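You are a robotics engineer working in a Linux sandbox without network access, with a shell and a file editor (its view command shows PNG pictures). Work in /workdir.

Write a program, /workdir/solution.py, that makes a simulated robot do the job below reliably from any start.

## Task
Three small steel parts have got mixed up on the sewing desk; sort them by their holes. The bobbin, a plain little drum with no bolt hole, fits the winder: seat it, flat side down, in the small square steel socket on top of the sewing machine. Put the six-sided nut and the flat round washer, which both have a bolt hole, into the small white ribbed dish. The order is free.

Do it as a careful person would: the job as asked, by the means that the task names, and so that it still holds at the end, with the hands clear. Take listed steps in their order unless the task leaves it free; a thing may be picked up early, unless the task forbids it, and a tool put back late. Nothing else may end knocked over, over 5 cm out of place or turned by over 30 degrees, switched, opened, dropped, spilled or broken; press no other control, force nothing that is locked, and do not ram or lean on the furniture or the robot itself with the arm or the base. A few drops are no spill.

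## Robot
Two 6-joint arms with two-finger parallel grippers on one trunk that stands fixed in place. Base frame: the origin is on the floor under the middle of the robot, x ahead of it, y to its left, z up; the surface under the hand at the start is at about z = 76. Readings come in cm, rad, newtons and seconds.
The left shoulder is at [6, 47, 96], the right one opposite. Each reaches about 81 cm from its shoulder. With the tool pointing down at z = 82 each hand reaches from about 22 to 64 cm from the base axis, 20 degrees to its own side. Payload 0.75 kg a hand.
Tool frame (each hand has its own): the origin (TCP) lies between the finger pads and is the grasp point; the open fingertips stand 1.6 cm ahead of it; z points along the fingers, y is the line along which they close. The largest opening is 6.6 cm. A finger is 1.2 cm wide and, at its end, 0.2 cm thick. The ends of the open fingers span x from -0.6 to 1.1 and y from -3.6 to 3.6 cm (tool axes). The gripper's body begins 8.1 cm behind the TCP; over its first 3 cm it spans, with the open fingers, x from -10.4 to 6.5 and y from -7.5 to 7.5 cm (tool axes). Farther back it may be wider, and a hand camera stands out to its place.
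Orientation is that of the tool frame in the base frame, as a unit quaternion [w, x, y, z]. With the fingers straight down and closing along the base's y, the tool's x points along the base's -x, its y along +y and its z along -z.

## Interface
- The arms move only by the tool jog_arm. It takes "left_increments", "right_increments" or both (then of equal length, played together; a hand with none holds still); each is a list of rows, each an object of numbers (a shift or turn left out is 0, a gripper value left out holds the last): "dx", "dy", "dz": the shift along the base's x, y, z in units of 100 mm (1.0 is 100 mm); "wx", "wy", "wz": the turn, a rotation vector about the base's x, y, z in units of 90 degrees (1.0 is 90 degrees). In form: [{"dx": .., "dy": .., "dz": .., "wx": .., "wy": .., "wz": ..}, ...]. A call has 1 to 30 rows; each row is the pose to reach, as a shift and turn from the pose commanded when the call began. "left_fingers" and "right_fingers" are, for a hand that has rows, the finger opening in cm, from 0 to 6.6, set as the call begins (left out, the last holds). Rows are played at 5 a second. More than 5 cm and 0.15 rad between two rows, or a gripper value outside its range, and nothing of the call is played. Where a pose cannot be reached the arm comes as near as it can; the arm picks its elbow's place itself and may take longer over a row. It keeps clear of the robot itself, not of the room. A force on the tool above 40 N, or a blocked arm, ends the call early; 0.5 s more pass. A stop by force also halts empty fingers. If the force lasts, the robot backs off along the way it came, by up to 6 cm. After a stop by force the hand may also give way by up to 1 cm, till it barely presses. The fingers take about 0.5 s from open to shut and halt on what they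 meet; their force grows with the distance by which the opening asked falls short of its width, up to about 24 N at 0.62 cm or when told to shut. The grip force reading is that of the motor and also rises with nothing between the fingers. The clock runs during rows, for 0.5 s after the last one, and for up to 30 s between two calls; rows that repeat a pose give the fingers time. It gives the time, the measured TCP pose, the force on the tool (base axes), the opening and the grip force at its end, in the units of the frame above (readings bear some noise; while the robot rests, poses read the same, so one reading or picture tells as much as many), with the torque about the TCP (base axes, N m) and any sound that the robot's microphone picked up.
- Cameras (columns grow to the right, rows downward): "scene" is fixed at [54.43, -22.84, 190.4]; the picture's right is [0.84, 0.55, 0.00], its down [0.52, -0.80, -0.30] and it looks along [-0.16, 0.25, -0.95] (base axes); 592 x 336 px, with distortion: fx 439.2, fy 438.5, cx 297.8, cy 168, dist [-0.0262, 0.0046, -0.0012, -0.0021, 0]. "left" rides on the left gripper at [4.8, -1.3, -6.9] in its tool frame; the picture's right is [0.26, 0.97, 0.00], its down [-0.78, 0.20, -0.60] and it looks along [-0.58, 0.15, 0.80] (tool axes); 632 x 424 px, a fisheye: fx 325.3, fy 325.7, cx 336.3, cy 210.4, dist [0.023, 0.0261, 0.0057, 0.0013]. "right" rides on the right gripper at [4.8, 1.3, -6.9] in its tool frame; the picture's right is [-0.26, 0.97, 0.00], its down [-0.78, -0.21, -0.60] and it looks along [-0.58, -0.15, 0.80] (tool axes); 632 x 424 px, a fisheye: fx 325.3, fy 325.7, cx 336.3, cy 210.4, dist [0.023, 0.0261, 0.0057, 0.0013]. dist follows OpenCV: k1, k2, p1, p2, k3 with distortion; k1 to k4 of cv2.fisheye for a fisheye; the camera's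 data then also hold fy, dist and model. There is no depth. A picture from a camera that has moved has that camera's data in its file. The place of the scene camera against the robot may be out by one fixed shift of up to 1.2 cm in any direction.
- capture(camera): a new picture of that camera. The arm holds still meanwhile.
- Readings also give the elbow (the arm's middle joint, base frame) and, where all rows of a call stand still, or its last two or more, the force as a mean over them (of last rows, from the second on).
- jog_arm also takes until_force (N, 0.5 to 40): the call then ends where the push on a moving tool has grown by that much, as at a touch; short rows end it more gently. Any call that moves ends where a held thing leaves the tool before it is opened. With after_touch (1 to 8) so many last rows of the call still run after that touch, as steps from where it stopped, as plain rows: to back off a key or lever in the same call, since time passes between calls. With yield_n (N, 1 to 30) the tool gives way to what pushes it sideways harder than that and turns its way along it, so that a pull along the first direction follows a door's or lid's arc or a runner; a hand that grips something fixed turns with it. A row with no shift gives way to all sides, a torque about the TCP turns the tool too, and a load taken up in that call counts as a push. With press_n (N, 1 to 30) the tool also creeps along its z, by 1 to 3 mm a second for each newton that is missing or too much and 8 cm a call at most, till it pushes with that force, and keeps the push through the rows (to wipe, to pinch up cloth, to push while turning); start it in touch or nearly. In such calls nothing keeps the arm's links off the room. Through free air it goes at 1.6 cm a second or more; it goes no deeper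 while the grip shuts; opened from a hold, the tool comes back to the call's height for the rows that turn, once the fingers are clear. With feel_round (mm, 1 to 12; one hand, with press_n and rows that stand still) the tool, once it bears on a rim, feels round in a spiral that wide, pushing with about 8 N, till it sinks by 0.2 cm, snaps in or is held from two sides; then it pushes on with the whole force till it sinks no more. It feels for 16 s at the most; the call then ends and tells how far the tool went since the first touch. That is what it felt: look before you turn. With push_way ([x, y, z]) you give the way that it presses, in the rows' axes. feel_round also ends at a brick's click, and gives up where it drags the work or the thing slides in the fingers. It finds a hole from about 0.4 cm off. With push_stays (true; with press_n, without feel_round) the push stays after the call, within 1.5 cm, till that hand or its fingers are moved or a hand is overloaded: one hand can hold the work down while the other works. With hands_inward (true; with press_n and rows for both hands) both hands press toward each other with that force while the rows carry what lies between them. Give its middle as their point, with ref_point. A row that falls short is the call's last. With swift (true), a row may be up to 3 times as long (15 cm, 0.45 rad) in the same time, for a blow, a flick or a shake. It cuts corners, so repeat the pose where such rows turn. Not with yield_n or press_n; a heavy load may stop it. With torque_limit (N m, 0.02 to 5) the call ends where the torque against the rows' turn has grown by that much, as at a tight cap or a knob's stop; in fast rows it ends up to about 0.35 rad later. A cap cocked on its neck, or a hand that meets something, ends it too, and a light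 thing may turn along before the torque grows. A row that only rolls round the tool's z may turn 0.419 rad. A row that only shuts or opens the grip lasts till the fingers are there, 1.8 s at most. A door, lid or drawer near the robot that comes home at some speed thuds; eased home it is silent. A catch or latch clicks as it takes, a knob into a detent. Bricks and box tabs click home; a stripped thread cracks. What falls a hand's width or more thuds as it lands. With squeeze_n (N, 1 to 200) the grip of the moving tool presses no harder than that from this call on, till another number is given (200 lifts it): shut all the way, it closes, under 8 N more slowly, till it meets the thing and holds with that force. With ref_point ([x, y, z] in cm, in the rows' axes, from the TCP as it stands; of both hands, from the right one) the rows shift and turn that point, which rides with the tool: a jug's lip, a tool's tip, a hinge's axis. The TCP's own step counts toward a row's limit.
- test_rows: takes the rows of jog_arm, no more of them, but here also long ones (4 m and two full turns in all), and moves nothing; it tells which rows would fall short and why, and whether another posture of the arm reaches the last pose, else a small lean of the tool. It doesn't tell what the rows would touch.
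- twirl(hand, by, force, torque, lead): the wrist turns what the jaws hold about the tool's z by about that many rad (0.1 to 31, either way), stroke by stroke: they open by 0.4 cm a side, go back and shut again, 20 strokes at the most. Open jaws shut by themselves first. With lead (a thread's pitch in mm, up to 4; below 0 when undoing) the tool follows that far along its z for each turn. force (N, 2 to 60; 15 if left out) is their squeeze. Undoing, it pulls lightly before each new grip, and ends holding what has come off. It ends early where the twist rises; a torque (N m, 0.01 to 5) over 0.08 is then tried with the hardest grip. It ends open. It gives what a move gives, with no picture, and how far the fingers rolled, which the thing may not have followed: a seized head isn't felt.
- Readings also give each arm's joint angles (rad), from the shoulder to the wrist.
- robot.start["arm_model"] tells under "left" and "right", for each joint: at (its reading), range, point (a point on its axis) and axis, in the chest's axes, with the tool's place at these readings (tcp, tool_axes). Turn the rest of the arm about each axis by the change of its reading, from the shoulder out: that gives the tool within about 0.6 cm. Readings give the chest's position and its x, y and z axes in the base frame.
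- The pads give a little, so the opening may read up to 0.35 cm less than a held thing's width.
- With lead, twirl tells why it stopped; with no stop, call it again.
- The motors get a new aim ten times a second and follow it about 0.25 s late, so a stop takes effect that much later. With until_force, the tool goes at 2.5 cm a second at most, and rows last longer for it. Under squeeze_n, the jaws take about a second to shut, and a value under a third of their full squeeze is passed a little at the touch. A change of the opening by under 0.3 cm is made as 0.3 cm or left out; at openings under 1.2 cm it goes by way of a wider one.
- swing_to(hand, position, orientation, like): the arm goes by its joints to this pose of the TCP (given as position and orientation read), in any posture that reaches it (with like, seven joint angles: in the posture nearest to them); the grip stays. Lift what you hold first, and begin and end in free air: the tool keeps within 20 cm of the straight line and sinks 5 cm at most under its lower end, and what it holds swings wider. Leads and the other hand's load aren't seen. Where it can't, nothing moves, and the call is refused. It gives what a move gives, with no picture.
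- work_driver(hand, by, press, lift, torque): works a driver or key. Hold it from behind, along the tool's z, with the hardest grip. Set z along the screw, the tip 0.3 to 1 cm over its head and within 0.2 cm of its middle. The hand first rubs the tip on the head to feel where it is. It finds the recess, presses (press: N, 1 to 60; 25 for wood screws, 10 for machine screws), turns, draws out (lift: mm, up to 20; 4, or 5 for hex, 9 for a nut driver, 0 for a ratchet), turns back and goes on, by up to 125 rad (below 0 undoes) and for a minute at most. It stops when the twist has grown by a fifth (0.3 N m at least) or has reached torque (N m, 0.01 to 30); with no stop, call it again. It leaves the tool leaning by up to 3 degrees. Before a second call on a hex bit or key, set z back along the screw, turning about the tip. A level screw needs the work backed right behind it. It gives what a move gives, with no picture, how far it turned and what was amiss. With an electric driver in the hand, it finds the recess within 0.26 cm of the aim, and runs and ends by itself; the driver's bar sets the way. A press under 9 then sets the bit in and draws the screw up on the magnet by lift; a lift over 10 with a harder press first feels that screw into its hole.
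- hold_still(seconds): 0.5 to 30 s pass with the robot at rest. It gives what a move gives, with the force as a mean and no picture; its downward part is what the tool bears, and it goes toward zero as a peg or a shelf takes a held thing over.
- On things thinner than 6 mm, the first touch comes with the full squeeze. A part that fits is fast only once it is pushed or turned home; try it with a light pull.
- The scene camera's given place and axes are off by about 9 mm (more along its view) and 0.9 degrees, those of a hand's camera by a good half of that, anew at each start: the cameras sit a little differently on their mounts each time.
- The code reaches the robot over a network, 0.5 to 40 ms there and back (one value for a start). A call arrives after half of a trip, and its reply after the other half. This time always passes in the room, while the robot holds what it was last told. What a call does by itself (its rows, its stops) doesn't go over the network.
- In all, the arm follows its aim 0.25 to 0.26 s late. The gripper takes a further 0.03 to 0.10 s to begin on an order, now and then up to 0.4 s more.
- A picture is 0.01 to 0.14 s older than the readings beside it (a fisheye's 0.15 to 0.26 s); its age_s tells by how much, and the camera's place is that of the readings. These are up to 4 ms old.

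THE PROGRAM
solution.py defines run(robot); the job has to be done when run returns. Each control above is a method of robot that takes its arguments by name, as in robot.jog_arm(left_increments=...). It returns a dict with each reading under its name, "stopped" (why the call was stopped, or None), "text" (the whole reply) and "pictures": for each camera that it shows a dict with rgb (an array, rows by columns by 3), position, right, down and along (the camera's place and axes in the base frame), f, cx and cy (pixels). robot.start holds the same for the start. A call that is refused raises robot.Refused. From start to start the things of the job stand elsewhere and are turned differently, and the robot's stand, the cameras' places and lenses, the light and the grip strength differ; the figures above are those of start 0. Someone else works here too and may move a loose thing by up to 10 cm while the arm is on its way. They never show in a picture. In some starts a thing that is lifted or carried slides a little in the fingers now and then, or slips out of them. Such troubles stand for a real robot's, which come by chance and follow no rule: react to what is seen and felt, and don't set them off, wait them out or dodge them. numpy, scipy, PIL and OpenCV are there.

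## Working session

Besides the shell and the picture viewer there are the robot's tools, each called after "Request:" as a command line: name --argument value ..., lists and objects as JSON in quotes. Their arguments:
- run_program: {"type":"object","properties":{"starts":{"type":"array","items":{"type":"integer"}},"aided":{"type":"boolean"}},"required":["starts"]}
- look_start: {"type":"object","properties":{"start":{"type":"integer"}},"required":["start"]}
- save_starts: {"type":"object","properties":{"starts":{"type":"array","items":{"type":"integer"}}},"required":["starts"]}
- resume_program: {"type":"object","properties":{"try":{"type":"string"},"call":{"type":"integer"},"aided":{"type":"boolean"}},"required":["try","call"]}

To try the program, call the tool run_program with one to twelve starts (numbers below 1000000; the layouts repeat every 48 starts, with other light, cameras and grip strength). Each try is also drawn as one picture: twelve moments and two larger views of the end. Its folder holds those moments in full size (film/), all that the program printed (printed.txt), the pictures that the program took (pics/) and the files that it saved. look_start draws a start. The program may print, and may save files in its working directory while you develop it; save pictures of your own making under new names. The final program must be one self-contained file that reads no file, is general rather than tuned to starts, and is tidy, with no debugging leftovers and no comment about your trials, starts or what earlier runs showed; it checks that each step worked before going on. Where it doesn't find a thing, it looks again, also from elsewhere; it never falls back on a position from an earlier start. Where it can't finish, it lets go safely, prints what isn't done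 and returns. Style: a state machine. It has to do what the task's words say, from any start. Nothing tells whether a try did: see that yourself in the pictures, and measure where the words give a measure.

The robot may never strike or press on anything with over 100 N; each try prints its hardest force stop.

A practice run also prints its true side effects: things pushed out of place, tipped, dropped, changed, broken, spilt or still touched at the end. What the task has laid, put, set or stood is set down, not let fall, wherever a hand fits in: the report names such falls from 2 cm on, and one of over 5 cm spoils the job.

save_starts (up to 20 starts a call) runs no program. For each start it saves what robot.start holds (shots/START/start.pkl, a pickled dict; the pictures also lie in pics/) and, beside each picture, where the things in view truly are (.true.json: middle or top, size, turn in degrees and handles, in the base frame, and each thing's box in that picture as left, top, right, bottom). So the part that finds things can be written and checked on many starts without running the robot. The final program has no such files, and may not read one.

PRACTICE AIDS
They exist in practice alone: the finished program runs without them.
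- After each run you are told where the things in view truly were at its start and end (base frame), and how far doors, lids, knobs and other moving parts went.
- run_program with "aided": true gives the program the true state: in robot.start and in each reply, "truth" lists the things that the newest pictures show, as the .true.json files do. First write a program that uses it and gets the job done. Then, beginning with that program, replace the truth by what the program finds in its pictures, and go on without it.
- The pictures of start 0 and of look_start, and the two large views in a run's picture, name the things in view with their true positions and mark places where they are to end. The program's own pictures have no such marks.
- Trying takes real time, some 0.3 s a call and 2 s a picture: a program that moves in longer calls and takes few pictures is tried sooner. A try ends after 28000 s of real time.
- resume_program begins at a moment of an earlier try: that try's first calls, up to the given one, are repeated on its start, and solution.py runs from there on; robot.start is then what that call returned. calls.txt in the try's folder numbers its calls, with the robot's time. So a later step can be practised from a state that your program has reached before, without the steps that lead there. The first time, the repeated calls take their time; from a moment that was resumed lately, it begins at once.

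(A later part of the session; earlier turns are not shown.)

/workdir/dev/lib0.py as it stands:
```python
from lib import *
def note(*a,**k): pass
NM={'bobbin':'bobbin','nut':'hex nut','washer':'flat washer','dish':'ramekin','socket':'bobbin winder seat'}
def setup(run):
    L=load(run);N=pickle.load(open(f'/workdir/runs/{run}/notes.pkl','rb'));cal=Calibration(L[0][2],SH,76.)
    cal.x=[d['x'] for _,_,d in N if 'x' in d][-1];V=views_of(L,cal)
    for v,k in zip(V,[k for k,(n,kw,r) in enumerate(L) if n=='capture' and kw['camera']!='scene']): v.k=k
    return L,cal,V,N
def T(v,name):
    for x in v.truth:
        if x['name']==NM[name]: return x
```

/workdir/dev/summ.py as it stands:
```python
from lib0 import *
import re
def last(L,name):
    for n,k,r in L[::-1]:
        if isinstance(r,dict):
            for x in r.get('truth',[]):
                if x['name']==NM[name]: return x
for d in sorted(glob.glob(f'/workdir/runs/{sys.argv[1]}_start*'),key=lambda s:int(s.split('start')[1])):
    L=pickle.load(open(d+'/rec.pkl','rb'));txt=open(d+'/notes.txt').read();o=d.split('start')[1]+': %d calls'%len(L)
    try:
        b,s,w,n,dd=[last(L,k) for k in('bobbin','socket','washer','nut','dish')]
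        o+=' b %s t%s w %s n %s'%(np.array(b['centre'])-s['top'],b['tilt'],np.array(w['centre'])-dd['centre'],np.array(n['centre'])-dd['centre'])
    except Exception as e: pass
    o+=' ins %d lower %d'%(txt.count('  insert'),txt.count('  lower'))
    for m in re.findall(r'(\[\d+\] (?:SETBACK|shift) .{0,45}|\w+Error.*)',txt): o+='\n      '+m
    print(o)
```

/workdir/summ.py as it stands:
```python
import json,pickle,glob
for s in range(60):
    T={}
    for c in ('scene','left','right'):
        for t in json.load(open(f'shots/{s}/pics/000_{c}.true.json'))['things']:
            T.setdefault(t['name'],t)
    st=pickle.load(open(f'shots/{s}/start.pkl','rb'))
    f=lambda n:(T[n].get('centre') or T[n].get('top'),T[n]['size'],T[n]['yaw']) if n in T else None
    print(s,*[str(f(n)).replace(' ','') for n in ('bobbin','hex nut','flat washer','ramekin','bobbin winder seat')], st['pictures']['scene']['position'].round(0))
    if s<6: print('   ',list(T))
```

```bash
cd /workdir; ls; ls -d tries/* 2>/dev/null | tail -15; wc -l src/*.py dev/rec.py; cat dev/rec.py; cat build.sh
```

```text
build.sh
dev
pics
runs
shots
solution.py
src
src_015
src_016b
src_017b
src_018
start0
summ.py
  147 src/a_geom.py
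  191 src/b_calib.py
  267 src/c_see.py
  130 src/d_arm.py
  122 src/e_plan.py
  482 src/f_job.py
   33 dev/rec.py
 1372 total


# ---- development only
import pickle as _pk, traceback as _tb, time as _time
np.set_printoptions(precision=2,suppress=True,linewidth=200)
_R=[None];_F=[None]
def note(text,**data):
    if text is not None: _F[0].write('[%d] %s\n'%(len(_R[0].log)-1,text));_F[0].flush()
    elif 'state' in data: _F[0].write('[%d] == %s\n'%(len(_R[0].log)-1,data['state']))
    _R[0].notes.append((len(_R[0].log)-1,text,data))
class _Rec:
    def __init__(s,r): s._r=r; s.start=r.start; s.Refused=r.Refused; s.log=[('start',{},r.start)]; s.notes=[]
    def __getattr__(s,n):
        f=getattr(s._r,n)
        def g(**k):
            try: rep=f(**k)
            except s.Refused as e:
                s.log.append((n,k,'REFUSED '+str(e))); raise
            s.log.append((n,k,rep)); return rep
        return g
    def save(s):
        out=[]
        for n,k,rep in s.log:
            if isinstance(rep,dict) and rep.get('pictures'):
                rep=dict(rep); rep['pictures']={c:dict(p,rgb=cv2.imencode('.png',p['rgb'])[1]) for c,p in rep['pictures'].items()}
            out.append((n,k,rep))
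        _pk.dump(out,open('rec.pkl','wb'));_pk.dump(s.notes,open('notes.pkl','wb'))
_run=run
def run(robot):
    r=_R[0]=_Rec(robot);_F[0]=open('notes.txt','w')
    try: _run(r)
    except Exception: _F[0].write(_tb.format_exc());raise
    finally: r.save();_F[0].close()
#!/bin/bash
cd /workdir; cat src/*.py "$@" > solution.py
```

```bash
cd /workdir/dev; python3 summ.py 020 2>&1 | tail -80
```

```text
26: 138 calls b [ 0.1 -0.1  0.6] t0 w [ 1.4  0.  -1.4] n [-0.9 -0.1 -1.1] ins 8 lower 15
33: 142 calls b [0.  0.  0.6] t0 w [ 0.5  0.9 -1.4] n [ 1.  -1.5 -1.1] ins 10 lower 11
35: 137 calls b [0.1 0.  0.6] t0 w [-0.2  1.4 -1.4] n [ 0.7 -0.6 -1. ] ins 8 lower 12
36: 135 calls b [0.  0.1 0.6] t0 w [ 2.1  0.7 -1.4] n [ 0.3  1.6 -0.9] ins 9 lower 11
37: 165 calls b [0.1 0.1 0.6] t0 w [ 0.3  0.4 -1.4] n [-0.3  1.7 -0.9] ins 18 lower 11
      [95] SETBACK the bobbin is not where it was
38: 131 calls b [ 0.  -0.1  0.6] t0 w [-0.3  1.2 -1.4] n [ 0.3 -0.4 -0.9] ins 8 lower 15
41: 143 calls b [0.  0.  0.6] t0 w [ 0.3 -1.2 -1.4] n [ 0.   0.9 -1. ] ins 11 lower 12
42: 174 calls b [0.  0.2 0.6] t0 w [ 1.4  1.5 -1.4] n [-0.7 -0.5 -1.1] ins 12 lower 21
      [52] SETBACK the right arm was stopped (stopped in row 7 (
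43: 147 calls b [ 0.  -0.2  0.6] t0 w [-0.3  1.2 -1.4] n [ 0.6 -0.8 -1. ] ins 12 lower 15
44: 161 calls b [ 0.  -0.3  0.6] t0 w [ 0.6  0.9 -1.4] n [ 0.1 -0.9 -0.9] ins 11 lower 16
      [51] SETBACK the right arm was stopped (stopped in row 8 (
46: 135 calls b [ 0.  -0.1  0.6] t0 w [ 0.7  0.4 -1.4] n [ 0.2  2.1 -0.9] ins 7 lower 13
47: 150 calls b [-0.1 -0.1  0.6] t0 w [ 0.3  1.1 -1.4] n [ 1.6 -1.1 -1.1] ins 10 lower 11
      [97] SETBACK the bobbin is not where it was
```

```bash
cd /workdir; cat src/d_arm.py src/e_plan.py
```

```text
# ---------------------------------------------------------------- moving an arm

class Setback(Exception):
    """A step did not work; the state machine looks again and takes it up anew."""


class Stop(Setback):
    """The robot ended a move early."""


class Arm:
    """Moves one arm along joint paths. Each joint trails its order by a dead band, which is learnt and added."""

    def __init__(self, robot, side, calibration):
        self.robot, self.side, self.calibration, self.shoulder = robot, side, calibration, SHOULDER[side]
        self.band = np.radians([[-0.2, -1.9, -0.9, -0.2, -0.3, -0.2], [0.2, 0.0, 0.1, 0.2, 0.4, 0.2]])
        self.read(robot.start)
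        self.order = None

    def read(self, reply):
        self.reply = reply
        self.q = read_joints(reply, self.side)
        self.gap, self.force = reply[self.side + "_finger_gap"], reply[self.side + "_force"]

    @property
    def pose(self):
        return self.calibration.tool(self.side, self.q)

    def joints(self, tcp, axes):
        return self.calibration.joints(self.side, tcp, axes)

    def anchor(self):
        """Rows count from the last order, which is unknown at the start and after a stop: this sets it anew."""
        self.order = self.q + self.band.mean(0)
        tcp, axes = forward(self.shoulder, self.order)
        try:
            self.read(self.robot.swing_to(hand=self.side, position=tcp.tolist(),
                                          orientation=np.roll(Rotation.from_matrix(axes).as_quat(), 1).tolist(),
                                          like=list(self.reply[self.side + "_joint angles"])))
        except self.robot.Refused:
            self.order = self.q.copy()

    def rows(self, orders):
        (here, facing), (there, turned) = forward(self.shoulder, self.order), forward(self.shoulder, orders)
        steps = np.c_[(there - here) / 10, Rotation.from_matrix(turned @ facing.T).as_rotvec() / (np.pi / 2)]
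        return [dict(zip(("dx", "dy", "dz", "wx", "wy", "wz"), map(float, step))) for step in steps]

    def lengths(self, path):
        """The steps of a joint path, in units of the longest row that is played."""
        tcp, axes = forward(self.shoulder, path)
        angles = Rotation.from_matrix(axes[1:] @ np.swapaxes(axes[:-1], 1, 2)).magnitude()
        return np.max([np.linalg.norm(np.diff(tcp, axis=0), axis=1) / 4.2, angles / 0.13,
                       np.abs(np.diff(path, axis=0)).max(1) / 0.12], 0)

    def play(self, orders, **options):
        path = np.vstack([self.order, orders])
        pieces = np.ceil(self.lengths(path) + 1e-6).astype(int)
        orders = np.vstack([np.linspace(a, b, n + 1)[1:] for a, b, n in zip(path, path[1:], pieces)])
        for part in np.array_split(orders, -(-len(orders) // 30)):
            self.read(self.robot.jog_arm(**{self.side + "_increments": self.rows(part)}, **options))
            self.order = part[-1]
            if self.reply["stopped"] or "out of reach" in self.reply["text"]:
                reason = self.reply["stopped"] or "out of reach"
                self.anchor()
                raise Stop(f"the {self.side} arm was stopped ({reason})")

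    def follow(self, waypoints, pace=0.8, learn=0.6, **options):
        """Eases through the joint waypoints; `pace` is the top speed as a share of the longest row."""
        start, path = self.q, np.vstack([self.q, waypoints])
        if not np.isfinite(path).all():
            raise Setback(f"a pose is out of the {self.side} arm's reach")
        path = np.vstack([np.linspace(a, b, 6, endpoint=False) for a, b in zip(path, path[1:])] + [path[-1]])
        travelled = np.r_[0, np.cumsum(self.lengths(path) + 1e-9)]
        count = int(travelled[-1] / pace) + 5
        speeds = np.minimum(np.minimum(np.arange(1, count + 1), np.arange(count, 0, -1) ** 1.5 / 2), 4)
        marks = np.cumsum(speeds) / speeds.sum() * travelled[-1]
        goals = np.stack([np.interp(marks, travelled, joint) for joint in path.T], 1)
        lead, way, turning, orders = self.order - start, np.zeros(6), start, []
        still = np.abs(path - start).max(0) < np.radians(0.06)
        for goal in np.where(still, start, goals):
            way = np.where(np.abs(goal - turning) > np.radians(0.05), np.sign(goal - turning), way)
            turning = np.where((goal - turning) * way > 0, goal, turning)
            lead = np.where(way > 0, self.band[1], np.where(way < 0, self.band[0], lead))
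            orders.append(goal + lead)
        self.play(orders + orders[-1:] * 2, **options)
        change = np.clip(np.where(way == 0, 0, self.order - self.q - lead), -0.02, 0.02)
        far = np.abs(path - start).max(0) > np.radians(2)
        self.band += learn * change * np.maximum([way < 0, way > 0], far)

    def slide(self, tcp, axes, pace=0.3, learn=0.6):
        """Goes straight to a pose nearby."""
        here, facing = self.pose
        shares = np.linspace(0, 1, 6)[1:, None]
        turns = Rotation.from_rotvec(shares * Rotation.from_matrix(axes @ facing.T).as_rotvec()).as_matrix()
        self.follow(self.joints(here + shares * (tcp - here), turns @ facing), pace, learn)

    def shift(self, step, swing=(0.0, 0.0, 0.0)):
        """Adds a small step to the order, as it is needed to press on something. Returns whether it ran to its end.

        `swing` is a further, level step that the wrist makes alone, which sticks less than the large joints do.
        """
        tcp, axes = forward(self.shoulder, self.order)
        tilt = np.cross(axes[:, 2], swing - UP * (swing @ axes[:, 2]) / axes[2, 2]) / WRIST_TO_TCP
        order = inverse(self.shoulder, tcp + step + swing, Rotation.from_rotvec(tilt).as_matrix() @ axes)
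        if not np.isfinite(order).all():
            raise Setback(f"a pose is out of the {self.side} arm's reach")
        try:
            self.play([order] * 3)
        except Stop as stop:
            note(f"shift {stop}")
            return False
        return True

    def fingers(self, opening):
        """Sets the opening, with the full force, and waits till the fingers rest."""
        for attempt in range(4):
            before = self.gap
            try:
                self.play([self.order] * 3, squeeze_n=FULL_SQUEEZE, **{self.side + "_fingers": float(opening)})
            except Stop as stop:
                note(f"fingers {stop}")
                continue
            if abs(self.gap - opening) < 0.15 or attempt and abs(self.gap - before) < 0.05:
                break

    def look(self, holding=False):
        picture = self.robot.capture(camera=self.side)["pictures"][self.side]
        return self.calibration.view(self.side, picture, self.gap, holding)


# ---------------------------------------------------------------- planning

def withdrawn(tcp, axes, distance):
    """Where the tool is on its way in or out: first a little straight up, then back along the fingers."""
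    return tcp + min(distance, 1.2) * UP - max(distance - 1.2, 0) * axes[..., 2]


def grasp_position(place, axes, tip_height, overlap):
    """The TCP at which the pads' lowest `overlap` cm lie beside a part, their lowest corner `tip_height` over its foot."""
    pad = apply(axes[..., None, :, :], PAD)
    lowest = pad[..., 2].min(-1, keepdims=True)
    low = (pad[..., 2] <= lowest + overlap)[..., None]
    return place - (pad * low).sum(-2) / low.sum(-2) * [1, 1, 0] + (tip_height - lowest) * UP


class Room:
    """What is known of the things around, and how well an arm's posture keeps clear of them."""

    def __init__(self, calibration):
        self.calibration = calibration
        self.machine, self.things = None, {}
        self.random = np.random.default_rng(0)

    def distance(self, points, ignore=None):
        found = [box_distance(points, *box) for box in ROBOT_BOXES]
        if self.machine is not None:
            local = (points - self.machine[:3]) @ turn(2, self.machine[3])
            found += [box_distance(local, *box) for box in MACHINE_BOXES]
        for name, pose in self.things.items():
            if name != ignore:
                shape, offset = SHAPES[name], points - pose[:3]
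                section = np.stack([np.hypot(offset[..., 0], offset[..., 1]), offset[..., 2]], -1)
                inner = DISH_WALL if name == "dish" else -shape.radius
                found.append(box_distance(section, (inner, -5), (shape.radius, shape.height)))
        return np.min(found, 0)

    def clearance(self, side, q, gap, ignore=None):
        """For each posture: the room about the arm and about the fingers, and the height of both over the desk."""
        q = q + self.calibration.offsets(side)[:6]
        (tcp, axes), (elbow, wrist, _) = forward(SHOULDER[side], q), arm_frames(SHOULDER[side], q)
        body, fingers = (tcp[:, None] + points @ np.swapaxes(axes, 1, 2) for points in
                         (HAND_BODY, np.vstack([finger_points(gap, -1), finger_points(gap, 1)])))
        forearm = elbow[:, None] + np.linspace(0.2, 1, 6)[:, None] * (wrist - elbow)[:, None]
        return np.array([np.minimum(self.distance(body).min(1), self.distance(forearm).min(1) - LINK_RADIUS),
                         self.distance(fingers, ignore).min(1),
                         body[..., 2].min(1) - self.calibration.desk, fingers[..., 2].min(1) - self.calibration.desk])

    def strain(self, side, q, gap, ignore=None):
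        """The cost of each posture: it grows near things and near the joints' ends, and is infinite at them."""
        with np.errstate(invalid="ignore"):
            slack = np.minimum(q - JOINT_LOW, JOINT_HIGH - q).min(1)
            able = slack > 0
        cost = np.full(len(q), np.inf)
        if able.any():
            body, fingers, height, _ = self.clearance(side, q[able], gap, ignore)
            cost[able] = np.where((body > 1.0) & (fingers > 0.05) & (height > 1.8), 0, np.inf) + sum(
                weight * np.maximum(1 - value / wanted, 0) ** 2 for value, wanted, weight in
                ((body, 4.0, 6), (fingers, 1.5, 6), (height, 8.0, 3), (slack[able], 0.2, 2),
                 (q[able, 2] - JOINT_LOW[2], 0.65, 10)))
        return cost

    def stance(self, side, tcp, axes, gap, ignore=None):
        """The cost of each tool pose, with the way in to it."""
        cost = np.zeros(len(tcp))
        for distance in (0, 4, HOVER):
            able = np.isfinite(cost)
            q = self.calibration.joints(side, withdrawn(tcp[able], axes[able], distance), axes[able])
            cost[able] = np.maximum(cost[able], self.strain(side, q, gap, ignore))
        return cost

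    def route(self, side, start, goal, gap):
        """Joint waypoints from start to goal that keep clear of things: the shortest way over random postures."""
        if not np.isfinite([start, goal]).all():
            raise Setback(f"a pose is out of the {side} arm's reach")
        ends = self.clearance(side, np.array([start, goal]), gap)
        wanted = np.array([3.5, 3.5, 9.0, 8.0])[:, None]

        def clear(q):
            near = [np.abs((q - end) * JOINT_WEIGHT).max(1) for end in (start, goal)]
            needed = np.minimum(wanted, np.minimum(*(ends[:, [k]] - 0.4 + 5 * near[k] for k in (0, 1))))
            return (self.clearance(side, q, gap) >= needed).all(0)

        for spread in (0.2, 0.35, 0.5):
            vias = start + self.random.uniform(-0.1, 1.1, (120, 1)) * (goal - start)
            vias = np.clip(vias + self.random.normal(0, spread, vias.shape) * [0.7, 1, 1, 0.5, 1, 0.5],
                           JOINT_LOW + 0.1, JOINT_HIGH - 0.1)
            nodes = np.vstack([start, goal, vias[clear(vias)]])
            lengths = np.linalg.norm((nodes[:, None] - nodes) * JOINT_WEIGHT, axis=2) + 0.05
            passed = set()
            for _ in range(150):
                total, before = dijkstra(lengths, indices=0, return_predecessors=True)
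                if not np.isfinite(total[1]):
                    break
                way = [1]
                while way[0]:
                    way.insert(0, before[way[0]])
                for a, b in set(zip(way, way[1:])) - passed:
                    if clear(np.linspace(nodes[a], nodes[b], int(lengths[a, b] / 0.03) + 2)).all():
                        passed.add((a, b))
                    else:
                        lengths[a, b] = lengths[b, a] = np.inf
                if passed.issuperset(zip(way, way[1:])):
                    return nodes[way[1:]]
        raise Setback(f"no clear way for the {side} arm")

    def viewpoint(self, side, target, sight, distance, near):
        """The posture from which the camera best sees the target along `sight` from that far, and its cost."""
        asides = (-0.2, -0.35, -0.6) if distance < 18 else (-0.25, -0.4)
        heading, lean, aside, depth = (a.ravel() for a in np.meshgrid(
            np.radians(np.arange(0, 360, 15)), np.radians(np.arange(-60, 50, 10)), asides, (0.8, 1, 1.4, 2)))
        eye, _ = self.calibration.mount(side)
        axes, ray = tool_axes(heading, lean), unit(np.c_[aside, np.full(len(aside), -eye[1] / 9), np.ones(len(aside))])
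        tcp = target - apply(axes, eye + ray * (depth * distance)[:, None])
        q = self.calibration.joints(side, tcp, axes)
        cost = (6 * np.arccos(np.clip(apply(axes, ray) @ unit(np.asarray(sight, float)), -1, 1))
                + 3 * np.abs(np.log(depth)) + 0.3 * np.linalg.norm((q - near) * JOINT_WEIGHT, axis=1))
        best = np.argsort(cost)[:600]
        cost = cost[best] + self.strain(side, q[best], WIDE_OPEN)
        cost[np.isnan(cost)] = np.inf
        return q[best[cost.argmin()]], cost.min()
```

```bash
cd /workdir; sed -n 1,260p src/f_job.py
```

```text
# ---------------------------------------------------------------- the job

DESK_HEIGHT = 76.0
HOVER = 9.0
MOST_TRIES = 10
GOALS = {"washer": "dish", "nut": "dish", "bobbin": "socket"}
# Views over the desk for the right arm: bearing, distance from the shoulder, height, lean, way of the lean, roll.
SURVEY = ((0, 24, 116, 0, 0, 0), (28, 22, 114, -8, 0, 0), (66, 30, 114, -8, 0, 0), (58, 36, 115, 15, -70, -20),
          (50, 38, 114, 0, 0, 60), (52, 54, 114, 35, 0, 155), (24, 48, 114, 25, 0, 155), (35, 34, 115, 18, 75, 40))
# Per part: width in the grip, opening to come down with, height of the fingertips, overlap of the pads, cost of a lean.
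GRIP = {"bobbin": (2.1, 4.0, 0.4, 0.8, 2.0), "nut": (1.9, 3.6, 0.1, 0.55, 4.0), "washer": (3.0, 4.6, 0.0, 0.12, 14.0)}
CARRY_SQUEEZE = {"bobbin": FULL_SQUEEZE, "nut": 15, "washer": 15}
SURE_MATCH = {"bobbin": 0.42, "nut": 0.6, "washer": 0.38}
FEELERS = np.array([(0, 0, 0), (0, 0.2, 0), (0.2, 0.1, 0), (-0.2, 0.1, 0), (0, -0.2, 0), (0.35, 0, 0), (-0.35, 0, 0)])
HEADINGS = np.radians(np.arange(0, 360, 10))
LEANS = np.radians(np.arange(-30, 46, 5))


def survey_posture(side, bearing, distance, height, lean, way, roll):
    mirror = 1 if side == "right" else -1
    bearing, way, roll = np.radians([bearing, way, roll]) * mirror
    axes = turn(2, bearing + way) @ turn(1, -np.radians(lean)) @ turn(2, -way) @ tool_axes(0, 0) @ turn(2, roll)
    tcp = SHOULDER[side] * [1, 1, 0] + turn(2, bearing) @ [distance, 0, height]
    return inverse(SHOULDER[side], tcp, axes)


def lean_of(axes):
    return np.arcsin(-axes[..., 2, 0])


class Job:
    """The state machine: each state does one step, checks it and returns the next state."""

    def __init__(self, robot):
        self.calibration = Calibration(robot.start, SHOULDER, DESK_HEIGHT)
        self.room = Room(self.calibration)
        self.arms = {side: Arm(robot, side, self.calibration) for side in SIDES}
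        self.arm, self.part, self.goal = self.arms["right"], None, None
        self.tries, self.surveys = dict.fromkeys(GOALS, 0), 0
        self.first_seen, self.last_seen = {}, {}
        self.placed = {}                      # the parts that are at their goals, and how far from the middle
        self.rest = None                      # a free place on the desk for the part
        self.tcp = self.axes = None           # the pose that the hand is heading for
        self.held = self.lean = None          # the held part's foot in the tool frame, the hand's lean when it took it
        self.socket_views = []

    # ------------------------------------------------------------ moving and looking

    def go(self, arm, q, pace=0.8):
        arm.follow(self.room.route(arm.side, arm.q, q, arm.gap), pace)

    def park(self, arm):
        home = survey_posture(arm.side, *SURVEY[0])
        if np.abs(arm.q - home).max() > 0.1:
            self.go(arm, home)

    def take_turn(self, side):
        """Makes this the working arm, with the other one out of its way."""
        self.park(self.arms[SIDES[1 - SIDES.index(side)]])
        self.arm = self.arms[side]

    def look_from(self, q):
        self.go(self.arm, q)
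        return self.arm.look(self.held is not None)

    def look_at(self, target, sight, distance):
        q, cost = self.room.viewpoint(self.arm.side, target, sight, distance, self.arm.q)
        if not np.isfinite(cost):
            raise Setback("no place to look from")
        return self.look_from(q)

    def locate(self, views):
        """Notes where the views show the loose parts and the dish; returns the names of those found."""
        wanted = set(SHAPES) - {"bobbin"}.intersection(self.placed) - {self.part if self.held is not None else None}
        seen = [(name, np.r_[pose, score]) for view in views
                for name, pose, score in sightings(view, self.calibration.desk) if score > 0.8 and name in wanted]
        found = {name for name, _ in seen}
        for name in found:
            own = np.array([fit for kind, fit in seen if kind == name])
            together = np.linalg.norm(own[:, None, :2] - own[:, :2], axis=2) < 1.0
            group = own[together[(together @ own[:, 4]).argmax()]]
            self.room.things[name] = group[group[:, 4].argmax(), :4]
            self.first_seen.setdefault(name, self.room.things[name][:3])
            self.placed.pop(name, None)
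        return found

    def refit(self, name, view):
        """Measures a thing anew in a close view; returns how far it lies from where it was thought to be."""
        before = self.room.things[name]
        pose, score = fit_on_desk(view, name, before[:3], 0.3 if name == "dish" else 0.6)
        note(f"refit {name} {pose - before} {score:.2f}")
        if score > 0.7:
            self.room.things[name] = pose
        elif name not in self.locate([view]):
            self.lose(name, before)
            raise Setback(f"the {name} is not where it was")
        return np.linalg.norm(self.room.things[name][:2] - before[:2])

    def lose(self, name, place):
        self.room.things.pop(name, None)
        self.last_seen[name] = np.r_[place[:2], self.calibration.desk]

    def missing(self):
        return ({self.part if self.held is None else None, self.goal} & set(SHAPES)) - set(self.room.things)

    def watch(self, socket):
        """Measures the held bobbin and, by the thread, the socket: the bobbin's foot and axis in the socket's frame."""
        self.check_grip()
        view, (tcp, axes), rot = self.arm.look(), self.arm.pose, turn(2, socket[3])
        upright = tool_axes(0, self.lean)[2]
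        middle = tcp + axes @ (self.held + 0.6 * upright)
        poles = axes @ turn(1, np.radians(sorted(range(-28, 29, 4), key=abs))) @ upright
        seen, pole, score = fit_bobbin([view], middle, poles, (0.2, 0.4, 0))
        expected = socket[:3] + rot @ THREAD[0]
        tip, contrast = find_thread(view, expected, socket[3], 0.5 if middle[2] - socket[2] > 2.1 else 0.12)
        note(f"  watch c{contrast:.2f} {(tip - expected) @ rot} s{score:.2f} {(seen - middle) @ rot}")
        if score > 0.14:
            self.held, middle = self.held + (seen - middle) @ axes, seen
        if contrast > 0.08 and pole[2] > 0.98:
            socket[:3] += tip - expected
        return (middle - 0.6 * UP - socket[:3]) @ rot, pole @ rot

    # ------------------------------------------------------------ handling

    def gripping(self):
        return -0.6 < self.arm.gap - GRIP[self.part][0] < 0.35

    def check_grip(self):
        if not self.gripping():
            raise Setback(f"the {self.part} is not in the grip")

    def withdraw(self, distance):
        tcp, axes = self.arm.pose
        self.arm.slide(withdrawn(tcp, axes, 1.2), axes, learn=0)
        self.arm.slide(withdrawn(tcp, axes, distance), axes, 0.5)

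    def lower(self, tcp, touch):
        """Brings the TCP down to a place in short steps; with `touch` on till it rests on what is there."""
        arm, unanswered, lightest = self.arm, 0.0, np.inf
        for _ in range(20):
            miss, lightest = tcp - arm.pose[0], min(lightest, arm.force[2])
            aside = np.linalg.norm(miss[:2])
            bearing = unanswered > 0.7 or unanswered > 0.1 and arm.force[2] > lightest + 6
            if aside < 0.2 and (bearing or miss[2] > -0.12 and not touch):
                return
            step = np.clip(-miss[2] - 0.6 * (aside > 0.15), 0.2 * (touch and aside < 0.2), 0.5) * (not bearing)
            arm.shift(np.r_[0.8 * miss[:2], -step])
            unanswered = max(unanswered + step - (tcp - arm.pose[0] - miss)[2], 0) * (miss[2] > -0.5)
            note(f"  lower {step:.2f} {arm.pose[0] - tcp} {unanswered:.2f} F{arm.force[2]:.0f}")

    def take(self, foot, axes):
        """Comes down on the part that stands at `foot` and shuts the fingers on it."""
        tcp = grasp_position(foot, axes, *GRIP[self.part][2:4])
        self.arm.slide(tcp + 1.2 * UP, axes)
        self.lower(tcp, self.part == "washer")
        note(f"down {self.arm.pose[0] - tcp} lean {np.degrees(lean_of(axes)):.0f}")
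        self.arm.fingers(0)
        note(f"gap {self.arm.gap} {self.arm.pose[0] - tcp}")
        here, facing = self.arm.pose
        self.held, self.lean = (foot - here) @ facing * [1, 0, 1], lean_of(facing)
        note(None, held=self.held)
        self.lose(self.part, foot)
        self.check_grip()

    def release(self):
        self.check_grip()
        self.arm.fingers(GRIP[self.part][0] + 0.7)
        self.held = None
        self.lose(self.part, self.arm.pose[0])
        self.withdraw(HOVER)
        self.arm.fingers(WIDE_OPEN)

    # ------------------------------------------------------------ choosing poses

    def grasps(self, side, foot):
        """Poses with the fingers about the part when it stands at `foot`: TCP, axes and cost."""
        _, opening, tip_height, overlap, lean_cost = GRIP[self.part]
        heading, lean = (a.ravel() for a in np.meshgrid(HEADINGS, LEANS))
        axes = tool_axes(heading, lean)
        tcp = grasp_position(foot, axes, tip_height, overlap)
        return tcp, axes, self.room.stance(side, tcp, axes, opening, self.part) + lean_cost * lean ** 2

    def desk_spots(self, side):
        return self.grasps(side, self.rest + 0.3 * UP)

    def dish_spots(self, side):
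        """Poses that put the part on the dish's floor, beside what is there already."""
        dish, (width, _, tip_height, overlap, _) = self.room.things["dish"], GRIP[self.part]
        heading, lean, ahead = (a.ravel() for a in np.meshgrid(HEADINGS[::2], LEANS[::2], np.arange(-1.8, 1.9, 0.9)))
        axes = tool_axes(heading, lean)
        offset = ahead[:, None] * np.c_[np.cos(heading), np.sin(heading), 0 * heading]
        tcp = grasp_position(dish[:3] + offset + DISH_FLOOR * UP, axes, tip_height + 0.7, overlap)
        cost = self.room.stance(side, tcp, axes, width + 0.7, self.part) + 3 * lean ** 2
        others = [place for part, place in self.placed.items() if GOALS[part] == "dish"]
        for other in others:
            cost += 2 * np.maximum(2.6 - np.linalg.norm(offset - other, axis=1), 0)
        if not others:
            cost += 2 * np.maximum(0.9 - np.abs(ahead), 0)
        return tcp, axes, cost

    def seats(self, side):
        """Poses that put the bobbin on the socket's floor, with the fingers on either side of the thread."""
        socket, leans = self.room.machine, LEANS if self.held is None else [self.lean]
        heading, lean = (a.ravel() for a in np.meshgrid(socket[3] + np.radians(np.arange(0, 360, 5)), leans))
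        axes = tool_axes(heading, lean)
        tcp = (grasp_position(socket[:3], axes, *GRIP["bobbin"][2:4]) if self.held is None
               else socket[:3] - apply(axes, self.held))
        room = finger_distance((socket[:3] + THREAD[1:] @ turn(2, socket[3]).T - tcp[:, None]) @ axes, 2.1).min(1)
        cost = np.where(room > 0.25, 5 * np.maximum(1 - room, 0) ** 2, np.inf)
        able = np.isfinite(cost)
        cost[able] += self.room.stance(side, tcp[able] + 1.3 * UP, axes[able], 2.8)
        return tcp, axes, cost

    def onward(self, side, q, lean):
        """Poses at the goal, and the cost of each for a part taken in each of the postures q."""
        tcp, axes, cost = {"desk": self.desk_spots, "dish": self.dish_spots, "socket": self.seats}[self.goal](side)
        tcp, axes, cost = (a[np.isfinite(cost)] for a in (tcp, axes, cost))
        travel = np.linalg.norm((self.calibration.joints(side, tcp, axes) - q[:, None]) * JOINT_WEIGHT, axis=2)
        tilt = np.abs(lean_of(axes) - lean[:, None])
        tilt_cost = np.where(tilt < 0.06, 0, np.inf) if self.part == "bobbin" else 3 * tilt ** 2
        return tcp, axes, cost + 1.5 * travel + tilt_cost

    def best_grasp(self, side):
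        """The best grasp from which this arm can also bring the part to the goal: cost, TCP and axes."""
        tcp, axes, cost = self.grasps(side, self.room.things[self.part][:3])
        q, able = self.calibration.joints(side, tcp, axes), np.isfinite(cost)
        cost[able] += (self.onward(side, q[able], lean_of(axes[able]))[2].min(1, initial=np.inf)
                       + np.linalg.norm((q[able] - self.arms[side].q) * JOINT_WEIGHT, axis=1))
        best = cost.argmin()
        return cost[best], tcp[best], axes[best]

    # ------------------------------------------------------------ states

    def survey(self):
        """Looks over the desk with both hands' cameras, calibrates them and finds the things."""
        swivel = np.array([0, 0, 0, 0, 0, -25]) * self.surveys
        self.surveys += 1
        for side, arm in self.arms.items():
            arm.anchor()
            for station in SURVEY:
                arm.follow([survey_posture(side, *station + swivel)])
                self.calibration.add(arm.look())
            arm.follow([survey_posture(side, *SURVEY[0])])
        agreed = self.calibration.solve(np.r_[np.geomspace(30, 0.7, 16), [0.7] * 3])
        machine, votes = find_machine(self.calibration.views, self.calibration.desk + MACHINE_HEIGHT)
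        note(f"agreed {agreed} votes {votes:.1f} machine {machine}")
        if agreed < 150 or votes < 2.5:
            return self.survey if self.surveys < 3 else None
        self.room.machine = machine
        self.locate(self.calibration.views)
        note(f"found {list(self.room.things)}", x=self.calibration.x, machine=machine, things=dict(self.room.things))
        return self.choose

    def choose(self):
        """Picks the next part and the arm for it; if no arm can take it to its goal, it is moved on the desk first."""
        left = [part for part in GOALS if part not in self.placed and self.tries[part] < MOST_TRIES]
        if not left:
            return self.finish
```

```bash
cd /workdir; sed -n 261,482p src/f_job.py
```

```text
        self.part, self.goal = left[0], GOALS[left[0]]
        self.tries[self.part] += 1
        if self.missing():
            return self.search
        for self.goal, self.rest in ((self.goal, self.room.things[self.part][:3]), ("desk", self.first_seen[self.part])):
            costs = {side: self.best_grasp(side)[0] for side in SIDES}
            note(f"{self.part} to {self.goal} {np.array(list(costs.values()))}")
            if np.isfinite(min(costs.values())):
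                self.take_turn(min(costs, key=costs.get))
                inspected = any(view.side == self.arm.side for view in self.socket_views)
                return self.inspect if self.goal == "socket" and not inspected else self.approach
        self.tries[self.part] = MOST_TRIES
        return self.choose

    def search(self):
        """Looks for a missing thing: about where it was last, then all over the desk."""
        name, onward = min(self.missing()), self.choose if self.held is None else self.carry
        if name in self.last_seen:
            for offset in np.vstack([np.zeros(3), ring(10, count=5)]):
                q, cost = self.room.viewpoint(self.arm.side, self.last_seen[name] + offset, -UP, 28, self.arm.q)
                if np.isfinite(cost) and name in self.locate([self.look_from(q)]):
                    return onward
        for side in SIDES if self.held is None else [self.arm.side]:
            self.take_turn(side)
            for station in SURVEY:
                if name in self.locate([self.look_from(survey_posture(side, *station))]):
                    return onward
        self.tries[self.part] += MOST_TRIES // 2
        if self.held is not None:
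            self.goal = "desk"
        return self.check_dish if self.goal == "dish" else onward

    def inspect(self):
        """Measures the socket from three sides."""
        socket = self.room.machine
        way = unit((socket[:3] - self.arm.shoulder) * [1, 1, 0])
        views = [self.look_at(socket[:3], sight, 14) for sight in
                 (turn(2, 0.8) @ way - 1.2 * UP, turn(2, -0.8) @ way - 1.2 * UP, -UP)]
        pose, _ = fit_socket(views, socket, 1.0, 0.1)
        pose, strength = fit_socket(views, pose, 0.3, 0.1)
        note(f"socket {pose - socket} {strength:.2f}", socket=pose)
        if strength < 0.5:
            raise Setback("the socket does not show")
        self.room.machine, self.socket_views = pose, views
        return self.approach

    def approach(self):
        """Comes near the part in two steps and measures it after each."""
        arm, views = self.arm, []
        if self.goal == "socket":
            views.append(self.look_at(self.room.things[self.part][:3], -UP, 17))
            if self.refit(self.part, views[-1]) > 3:
                return self.choose
        arm.fingers(GRIP[self.part][1])
        for distance, pace in ((HOVER, 0.8), (4.0, 0.4)):
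            cost, tcp, self.axes = self.best_grasp(arm.side)
            if not np.isfinite(cost):
                return self.choose
            self.go(arm, arm.joints(withdrawn(tcp, self.axes, distance), self.axes), pace)
            views.append(arm.look())
            if self.refit(self.part, views[-1]) > 1.0:
                return self.choose
        if self.goal == "socket":
            shape = SHAPES[self.part]
            self.room.things[self.part] = fit_edges(views, "warmth", shape.silhouette, self.room.things[self.part],
                                                    (1, 1, 0.1, 1e-3), (0.4, 0.2, 0.15), shape.band)[0]
        return self.grasp

    def grasp(self):
        self.take(self.room.things[self.part][:3], self.axes)
        return self.carry

    def carry(self):
        """Lifts the part and brings it over its goal in one move."""
        arm = self.arm
        tcp, axes, cost = self.onward(arm.side, arm.q[None], np.array([self.lean]))
        if not np.isfinite(cost).any():
            self.goal = "desk"
            raise Setback("the goal is out of reach")
        self.tcp, self.axes = tcp[cost.argmin()], axes[cost.argmin()]
        here, facing = arm.pose
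        low = np.clip(self.calibration.desk + HOVER + TIP_Z - here[2], 0, HOVER)
        out = [arm.joints(withdrawn(here, facing, share * low), facing) for share in (0.13, 0.4, 0.7, 1)]
        into = [arm.joints(withdrawn(self.tcp, self.axes, distance), self.axes)
                for distance in ((HOVER, 6.0, 4.0) if self.goal == "socket" else (6.0, 4.6))]
        arm.follow([*out, *self.room.route(arm.side, out[-1], into[0], arm.gap), *into[1:]],
                   squeeze_n=CARRY_SQUEEZE[self.part])
        self.check_grip()
        return {"desk": self.put_down, "dish": self.deliver, "socket": self.line_up}[self.goal]

    def put_down(self):
        self.arm.slide(self.tcp, self.axes)
        self.release()
        return self.choose

    def deliver(self):
        before = self.room.things["dish"]
        if self.refit("dish", self.arm.look(holding=True)) > 1.0:
            return self.carry
        self.arm.slide(self.tcp + self.room.things["dish"][:3] - before[:3], self.axes, 0.4)
        note(f"at {self.arm.pose[0] - self.tcp} lean {np.degrees(lean_of(self.axes)):.0f}")
        self.release()
        return self.check_dish

    def check_dish(self):
        """Looks into the dish, from several sides if need be, for the part that should lie there now."""
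        if "dish" not in self.room.things:
            return self.choose
        for slant in np.vstack([np.zeros(3), ring(0.3, count=3)]):
            view = self.look_at(self.room.things["dish"][:3] + DISH_FLOOR * UP, slant - UP, 18)
            self.refit("dish", view)
            floor = self.room.things["dish"][:3] + DISH_FLOOR * UP
            foot, score = find_part(view, view.all_edges, self.part, floor, DISH_WALL - SHAPES[self.part].radius)
            note(f"in dish {self.part} {foot - floor} {score:.2f}")
            if self.part in self.locate([view]):
                break
            if score > SURE_MATCH[self.part]:
                self.placed[self.part] = foot - floor
                break
        return self.choose

    def line_up(self):
        self.arm.slide(self.tcp + turn(2, self.room.machine[3]) @ [0, -0.08, 2.3], self.axes)
        return self.seat

    def seat(self):
        """Lowers the bobbin in short steps, past the thread and into the socket; where it is held up, it feels about."""
        arm, socket = self.arm, self.room.machine.copy()
        unanswered, pressed = 0.0, 0
        for waited in range(3 * len(FEELERS) + 15):
            foot, pole = self.watch(socket)
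            height, tilt = foot[2], np.linalg.norm(pole[:2])
            aim = [0, -0.14 if height > 1.4 else -0.03, 0] + FEELERS[pressed // 3 % len(FEELERS)] + pole * (tilt > 0.1)
            miss = (aim - foot) * [1, 1, 0]
            aside = np.linalg.norm(miss) - 0.02 * max(waited - 5, 0)
            note(f"  insert {foot} {pole[:2]} {unanswered:.2f} {pressed} F{np.linalg.norm(arm.force):.0f}")
            if height - tilt < min(0.3 + 0.03 * pressed, 0.45) and (tilt < 0.1 or aside < 0.1):
                break
            lowest = tilt if aside < 0.1 or height < 0.5 else 1.1 if aside < 0.2 else 1.9
            step, before = np.clip(height - lowest, 0, 0.4) * (unanswered < 0.55), arm.pose[0]
            if not arm.shift(-step * UP, turn(2, socket[3]) @ (0.8 * miss)):
                unanswered = step = 0.0
            unanswered = max(unanswered + step - (before - arm.pose[0])[2], 0) * (height < 1.0 or pressed > 0)
            pressed += unanswered >= 0.55
        if height > 1.0:
            self.goal = "desk"
            raise Setback("the bobbin does not go into the socket")
        self.release()
        return self.check_socket

    def check_socket(self):
        """Looks whether the bobbin stands on the socket's floor; one that sits on the rim or beside it is taken again."""
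        socket = self.room.machine[:3]
        views = [self.look_from(view.q) for view in self.socket_views[::-1]]
        foot, score = find_part(views[0], views[0].strong_edges, "bobbin", socket, 4.0)
        note(f"on machine {foot - socket} {score:.2f}")
        if score < SURE_MATCH["bobbin"]:
            return self.choose
        poles = unit(UP + np.vstack([np.zeros(3), ring(0.4, count=8)]))
        middle, pole, score = fit_bobbin(views, foot + 0.8 * UP, poles, (0.4, 0.4, 0.5), slack=2)
        foot = middle - 0.6 * UP
        note(f"seated {foot - socket} {pole} {score:.2f}")
        off_centre = np.linalg.norm((foot - socket)[:2])
        if pole[2] > 0.99 and foot[2] - socket[2] < 0.3 and off_centre < 0.5:
            self.placed["bobbin"] = foot - socket
            return self.choose
        self.tries["bobbin"] += 1
        if self.tries["bobbin"] > MOST_TRIES:
            return self.choose
        self.arm.fingers(3.2)
        tcp = grasp_position(foot, self.axes, *GRIP["bobbin"][2:4])
        self.go(self.arm, self.arm.joints(withdrawn(tcp, self.axes, HOVER), self.axes))
        self.arm.slide(withdrawn(tcp, self.axes, 2.0), self.axes)
        self.take(foot, self.axes)
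        if off_centre < 0.6:
            return self.seat
        self.withdraw(4.0)
        return self.carry

    def recover(self):
        """After a setback: gets the hand clear, then goes on from what it holds."""
        arm = self.arm
        if self.room.machine is None:
            return self.survey if self.surveys < 3 else None
        dropped = self.held is not None and not self.gripping()
        if dropped:
            self.held = None
            self.lose(self.part, arm.pose[0])
        if self.held is None and arm.gap < 3:
            arm.fingers(3)
        _, room, _, height = self.room.clearance(arm.side, arm.q[None], arm.gap)[:, 0]
        if min(room, height) < 3:
            self.withdraw(6.0)
        if self.held is None:
            arm.fingers(WIDE_OPEN)
            at_goal = dropped and height > 1.0
            return {"dish": self.check_dish, "socket": self.check_socket}.get(at_goal and self.goal, self.choose)
        self.tries[self.part] += 1
        if self.tries[self.part] > MOST_TRIES:
            self.goal = "desk"
        return self.search if self.missing() else self.carry

    def finish(self):
        for arm in self.arms.values():
            self.park(arm)


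def run(robot):
    job = Job(robot)
    state = job.survey
    for _ in range(250):
        note(None, state=state.__name__)
        try:
            state = state()
        except Setback as setback:
            note(f"SETBACK {setback}")
            state = job.recover
        if not state:
            break
    for part, goal in GOALS.items():
        if part not in job.placed:
            print(f"Not done: the {part} is not in the {goal}.")
```

```bash
cd /workdir/runs; ls | tail -14; d=$(ls -d 020*26* | head -1); echo $d; ls $d; grep -n -i "stop" $d/calls.txt | head; grep -n -i -B8 -A8 "stopped" $d/notes.txt | head -60
```

```text
019_start31
019_start32
020_start26
020_start33
020_start35
020_start36
020_start37
020_start38
020_start41
020_start42
020_start43
020_start44
020_start46
020_start47
020_start26
calls.txt
film
film.png
notes.pkl
notes.txt
pics
printed.txt
rec.pkl
solution.py
8-[42] refit washer [-0.    0.05  0.   -0.  ] 0.98
9-[42] == grasp
10-[44]   lower 0.50 [-0.01  0.02  0.75] 0.00 F6
11-[45]   lower 0.50 [-0.02  0.01  0.22] 0.00 F7
12-[46]   lower 0.22 [-0.01  0.01 -0.03] 0.00 F6
13-[47]   lower 0.20 [ 0.02  0.04 -0.03] 0.20 F10
14-[48]   lower 0.20 [ 0.02  0.04 -0.03] 0.40 F16
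15-[48] down [ 0.02  0.04 -0.03] lean 5
16:[50] fingers the right arm was stopped (stopped in row 1 (right hand): the force on the tool passed its limit at 44 N (the readings are from after the stop); the commanded pose is now the measured one)
17-[52] gap 2.67 [-0.   -0.13  0.  ]
18-[52] == carry
19-[53] == deliver
20-[54] refit dish [-0.09 -0.08  0.   -0.  ] 0.97
21-[55] at [ 0.02 -0.02  0.05] lean -10
22-[59] == check_dish
23-[61] refit dish [-0.    0.06  0.    0.  ] 0.98
24-[61] in dish washer [1.44 0.   0.  ] 0.92
```

```bash
cd /workdir/runs; for s in 42 44; do d=$(ls -d 020*start$s* | head -1); echo $d; grep -n -i -B14 -A30 "SETBACK" $d/notes.txt | head -70; done
```

```text
020_start42
5-[36] washer to dish [inf 9.7]
6-[36] == approach
7-[39] refit washer [ 0.03  0.19 -0.   -0.  ] 0.99
8-[41] refit washer [ 0.01  0.03 -0.    0.  ] 0.99
9-[41] == grasp
10-[43]   lower 0.50 [-0.17 -0.16  0.38] 0.00 F5
11-[44]   lower 0.00 [-0.12 -0.12  0.24] 0.00 F3
12-[45]   lower 0.20 [-0.08 -0.09  0.02] 0.00 F4
13-[46]   lower 0.20 [-0.02 -0.04 -0.08] 0.10 F7
14-[47]   lower 0.20 [ 0.08  0.07 -0.05] 0.33 F8
15-[48]   lower 0.20 [ 0.09  0.12 -0.05] 0.54 F11
16-[48] down [ 0.09  0.12 -0.05] lean 5
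17-[50] gap 2.67 [ 0.08  0.48 -0.03]
18-[50] == carry
19:[52] SETBACK the right arm was stopped (stopped in row 7 (right hand): the held thing left the tool; the commanded pose is now the measured one)
20-[52] == recover
21-[54] == check_dish
22-[56] refit dish [ 0.21 -0.25 -0.    0.  ] 0.97
23-[56] in dish washer [1.74 1.26 0.  ] 0.27
24-[56] == choose
25-[56] washer to dish [ inf 8.83]
26-[56] == approach
27-[59] refit washer [ 0.03  0.1   0.   -0.  ] 0.99
28-[61] refit washer [-0.01  0.06 -0.   -0.  ] 0.98
29-[61] == grasp
30-[63]   lower 0.50 [0.02 0.01 0.94] 0.00 F6
31-[64]   lower 0.50 [0.08 0.04 0.42] 0.00 F5
32-[65]   lower 0.42 [-0.1   0.01 -0.05] 0.00 F6
33-[66]   lower 0.20 [-0.1   0.01 -0.05] 0.20 F8
34-[67]   lower 0.20 [-0.12  0.04 -0.05] 0.40 F13
35-[67] down [-0.12  0.04 -0.05] lean 5
36-[69] gap 2.67 [-0.35  0.17 -0.07]
37-[69] == carry
38-[70] == deliver
39-[71] refit dish [-0.01  0.26 -0.    0.  ] 0.90
40-[72] at [-0.13  0.13 -0.04] lean 30
41-[76] == check_dish
42-[79] refit dish [-0.16 -0.16 -0.   -0.  ] 0.96
43-[79] in dish washer [1.26 1.56 0.  ] 0.95
44-[79] == choose
45-[79] nut to dish [ inf 7.53]
46-[79] == approach
47-[82] refit nut [-0.03  0.04  0.   -0.06] 0.92
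48-[84] refit nut [ 0.01  0.06  0.   -0.01] 0.92
49-[84] == grasp
020_start44
4-[36] == choose
5-[36] washer to dish [inf 7.3]
6-[36] == approach
7-[39] refit washer [0.17 0.15 0.   0.  ] 1.00
8-[41] refit washer [ 0.01 -0.02 -0.    0.  ] 0.99
9-[41] == grasp
10-[43]   lower 0.50 [-0.04  0.04  0.76] 0.00 F6
11-[44]   lower 0.50 [-0.05  0.    0.25] 0.00 F6
12-[45]   lower 0.25 [-0.07 -0.03  0.03] 0.03 F7
13-[46]   lower 0.20 [-0.04  0.    0.03] 0.23 F10
14-[47]   lower 0.20 [-0.04  0.    0.03] 0.43 F14
15-[47] down [-0.04  0.    0.03] lean -5
16-[49] gap 2.67 [ 0.01  0.11 -0.01]
17-[49] == carry
18:[51] SETBACK the right arm was stopped (stopped in row 8 (right hand): the held thing left the tool; the commanded pose is now the measured one)
19-[51] == recover
20-[53] == check_dish
21-[55] refit dish [ 0.04 -0.03 -0.    0.  ] 0.99
22-[55] in dish washer [1.86 1.44 0.  ] 0.27
23-[55] == choose
24-[55] washer to dish [ inf 6.21]
25-[55] == approach
26-[58] refit washer [ 0.2  -0.13 -0.   -0.  ] 1.00
27-[60] refit washer [-0.   -0.03 -0.    0.  ] 0.99
28-[60] == grasp
29-[62]   lower 0.50 [0.06 0.04 0.87] 0.00 F6
30-[63]   lower 0.50 [ 0.01 -0.04  0.23] 0.00 F6
31-[64]   lower 0.23 [ 0.03 -0.01  0.05] 0.05 F6
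32-[65]   lower 0.20 [ 0.03 -0.01  0.05] 0.25 F8
33-[66]   lower 0.20 [ 0.03 -0.01  0.05] 0.45 F12
34-[66] down [ 0.03 -0.01  0.05] lean -0
35-[68] gap 2.84 [-0.17  0.01 -0.04]
36-[68] == carry
37-[69] == deliver
38-[70] refit dish [ 0.01  0.01 -0.   -0.  ] 0.99
39-[71] at [-0.09 -0.08 -0.2 ] lean -10
40-[75] == check_dish
41-[77] refit dish [ 0.02  0.   -0.   -0.  ] 0.99
42-[77] in dish washer [0.54 0.9  0.  ] 0.90
43-[77] == choose
44-[77] nut to dish [ inf 4.96]
45-[77] == approach
46-[80] refit nut [-0.07  0.02  0.    0.02] 0.98
47-[82] refit nut [ 0.01 -0.01  0.   -0.01] 0.97
48-[82] == grasp
```

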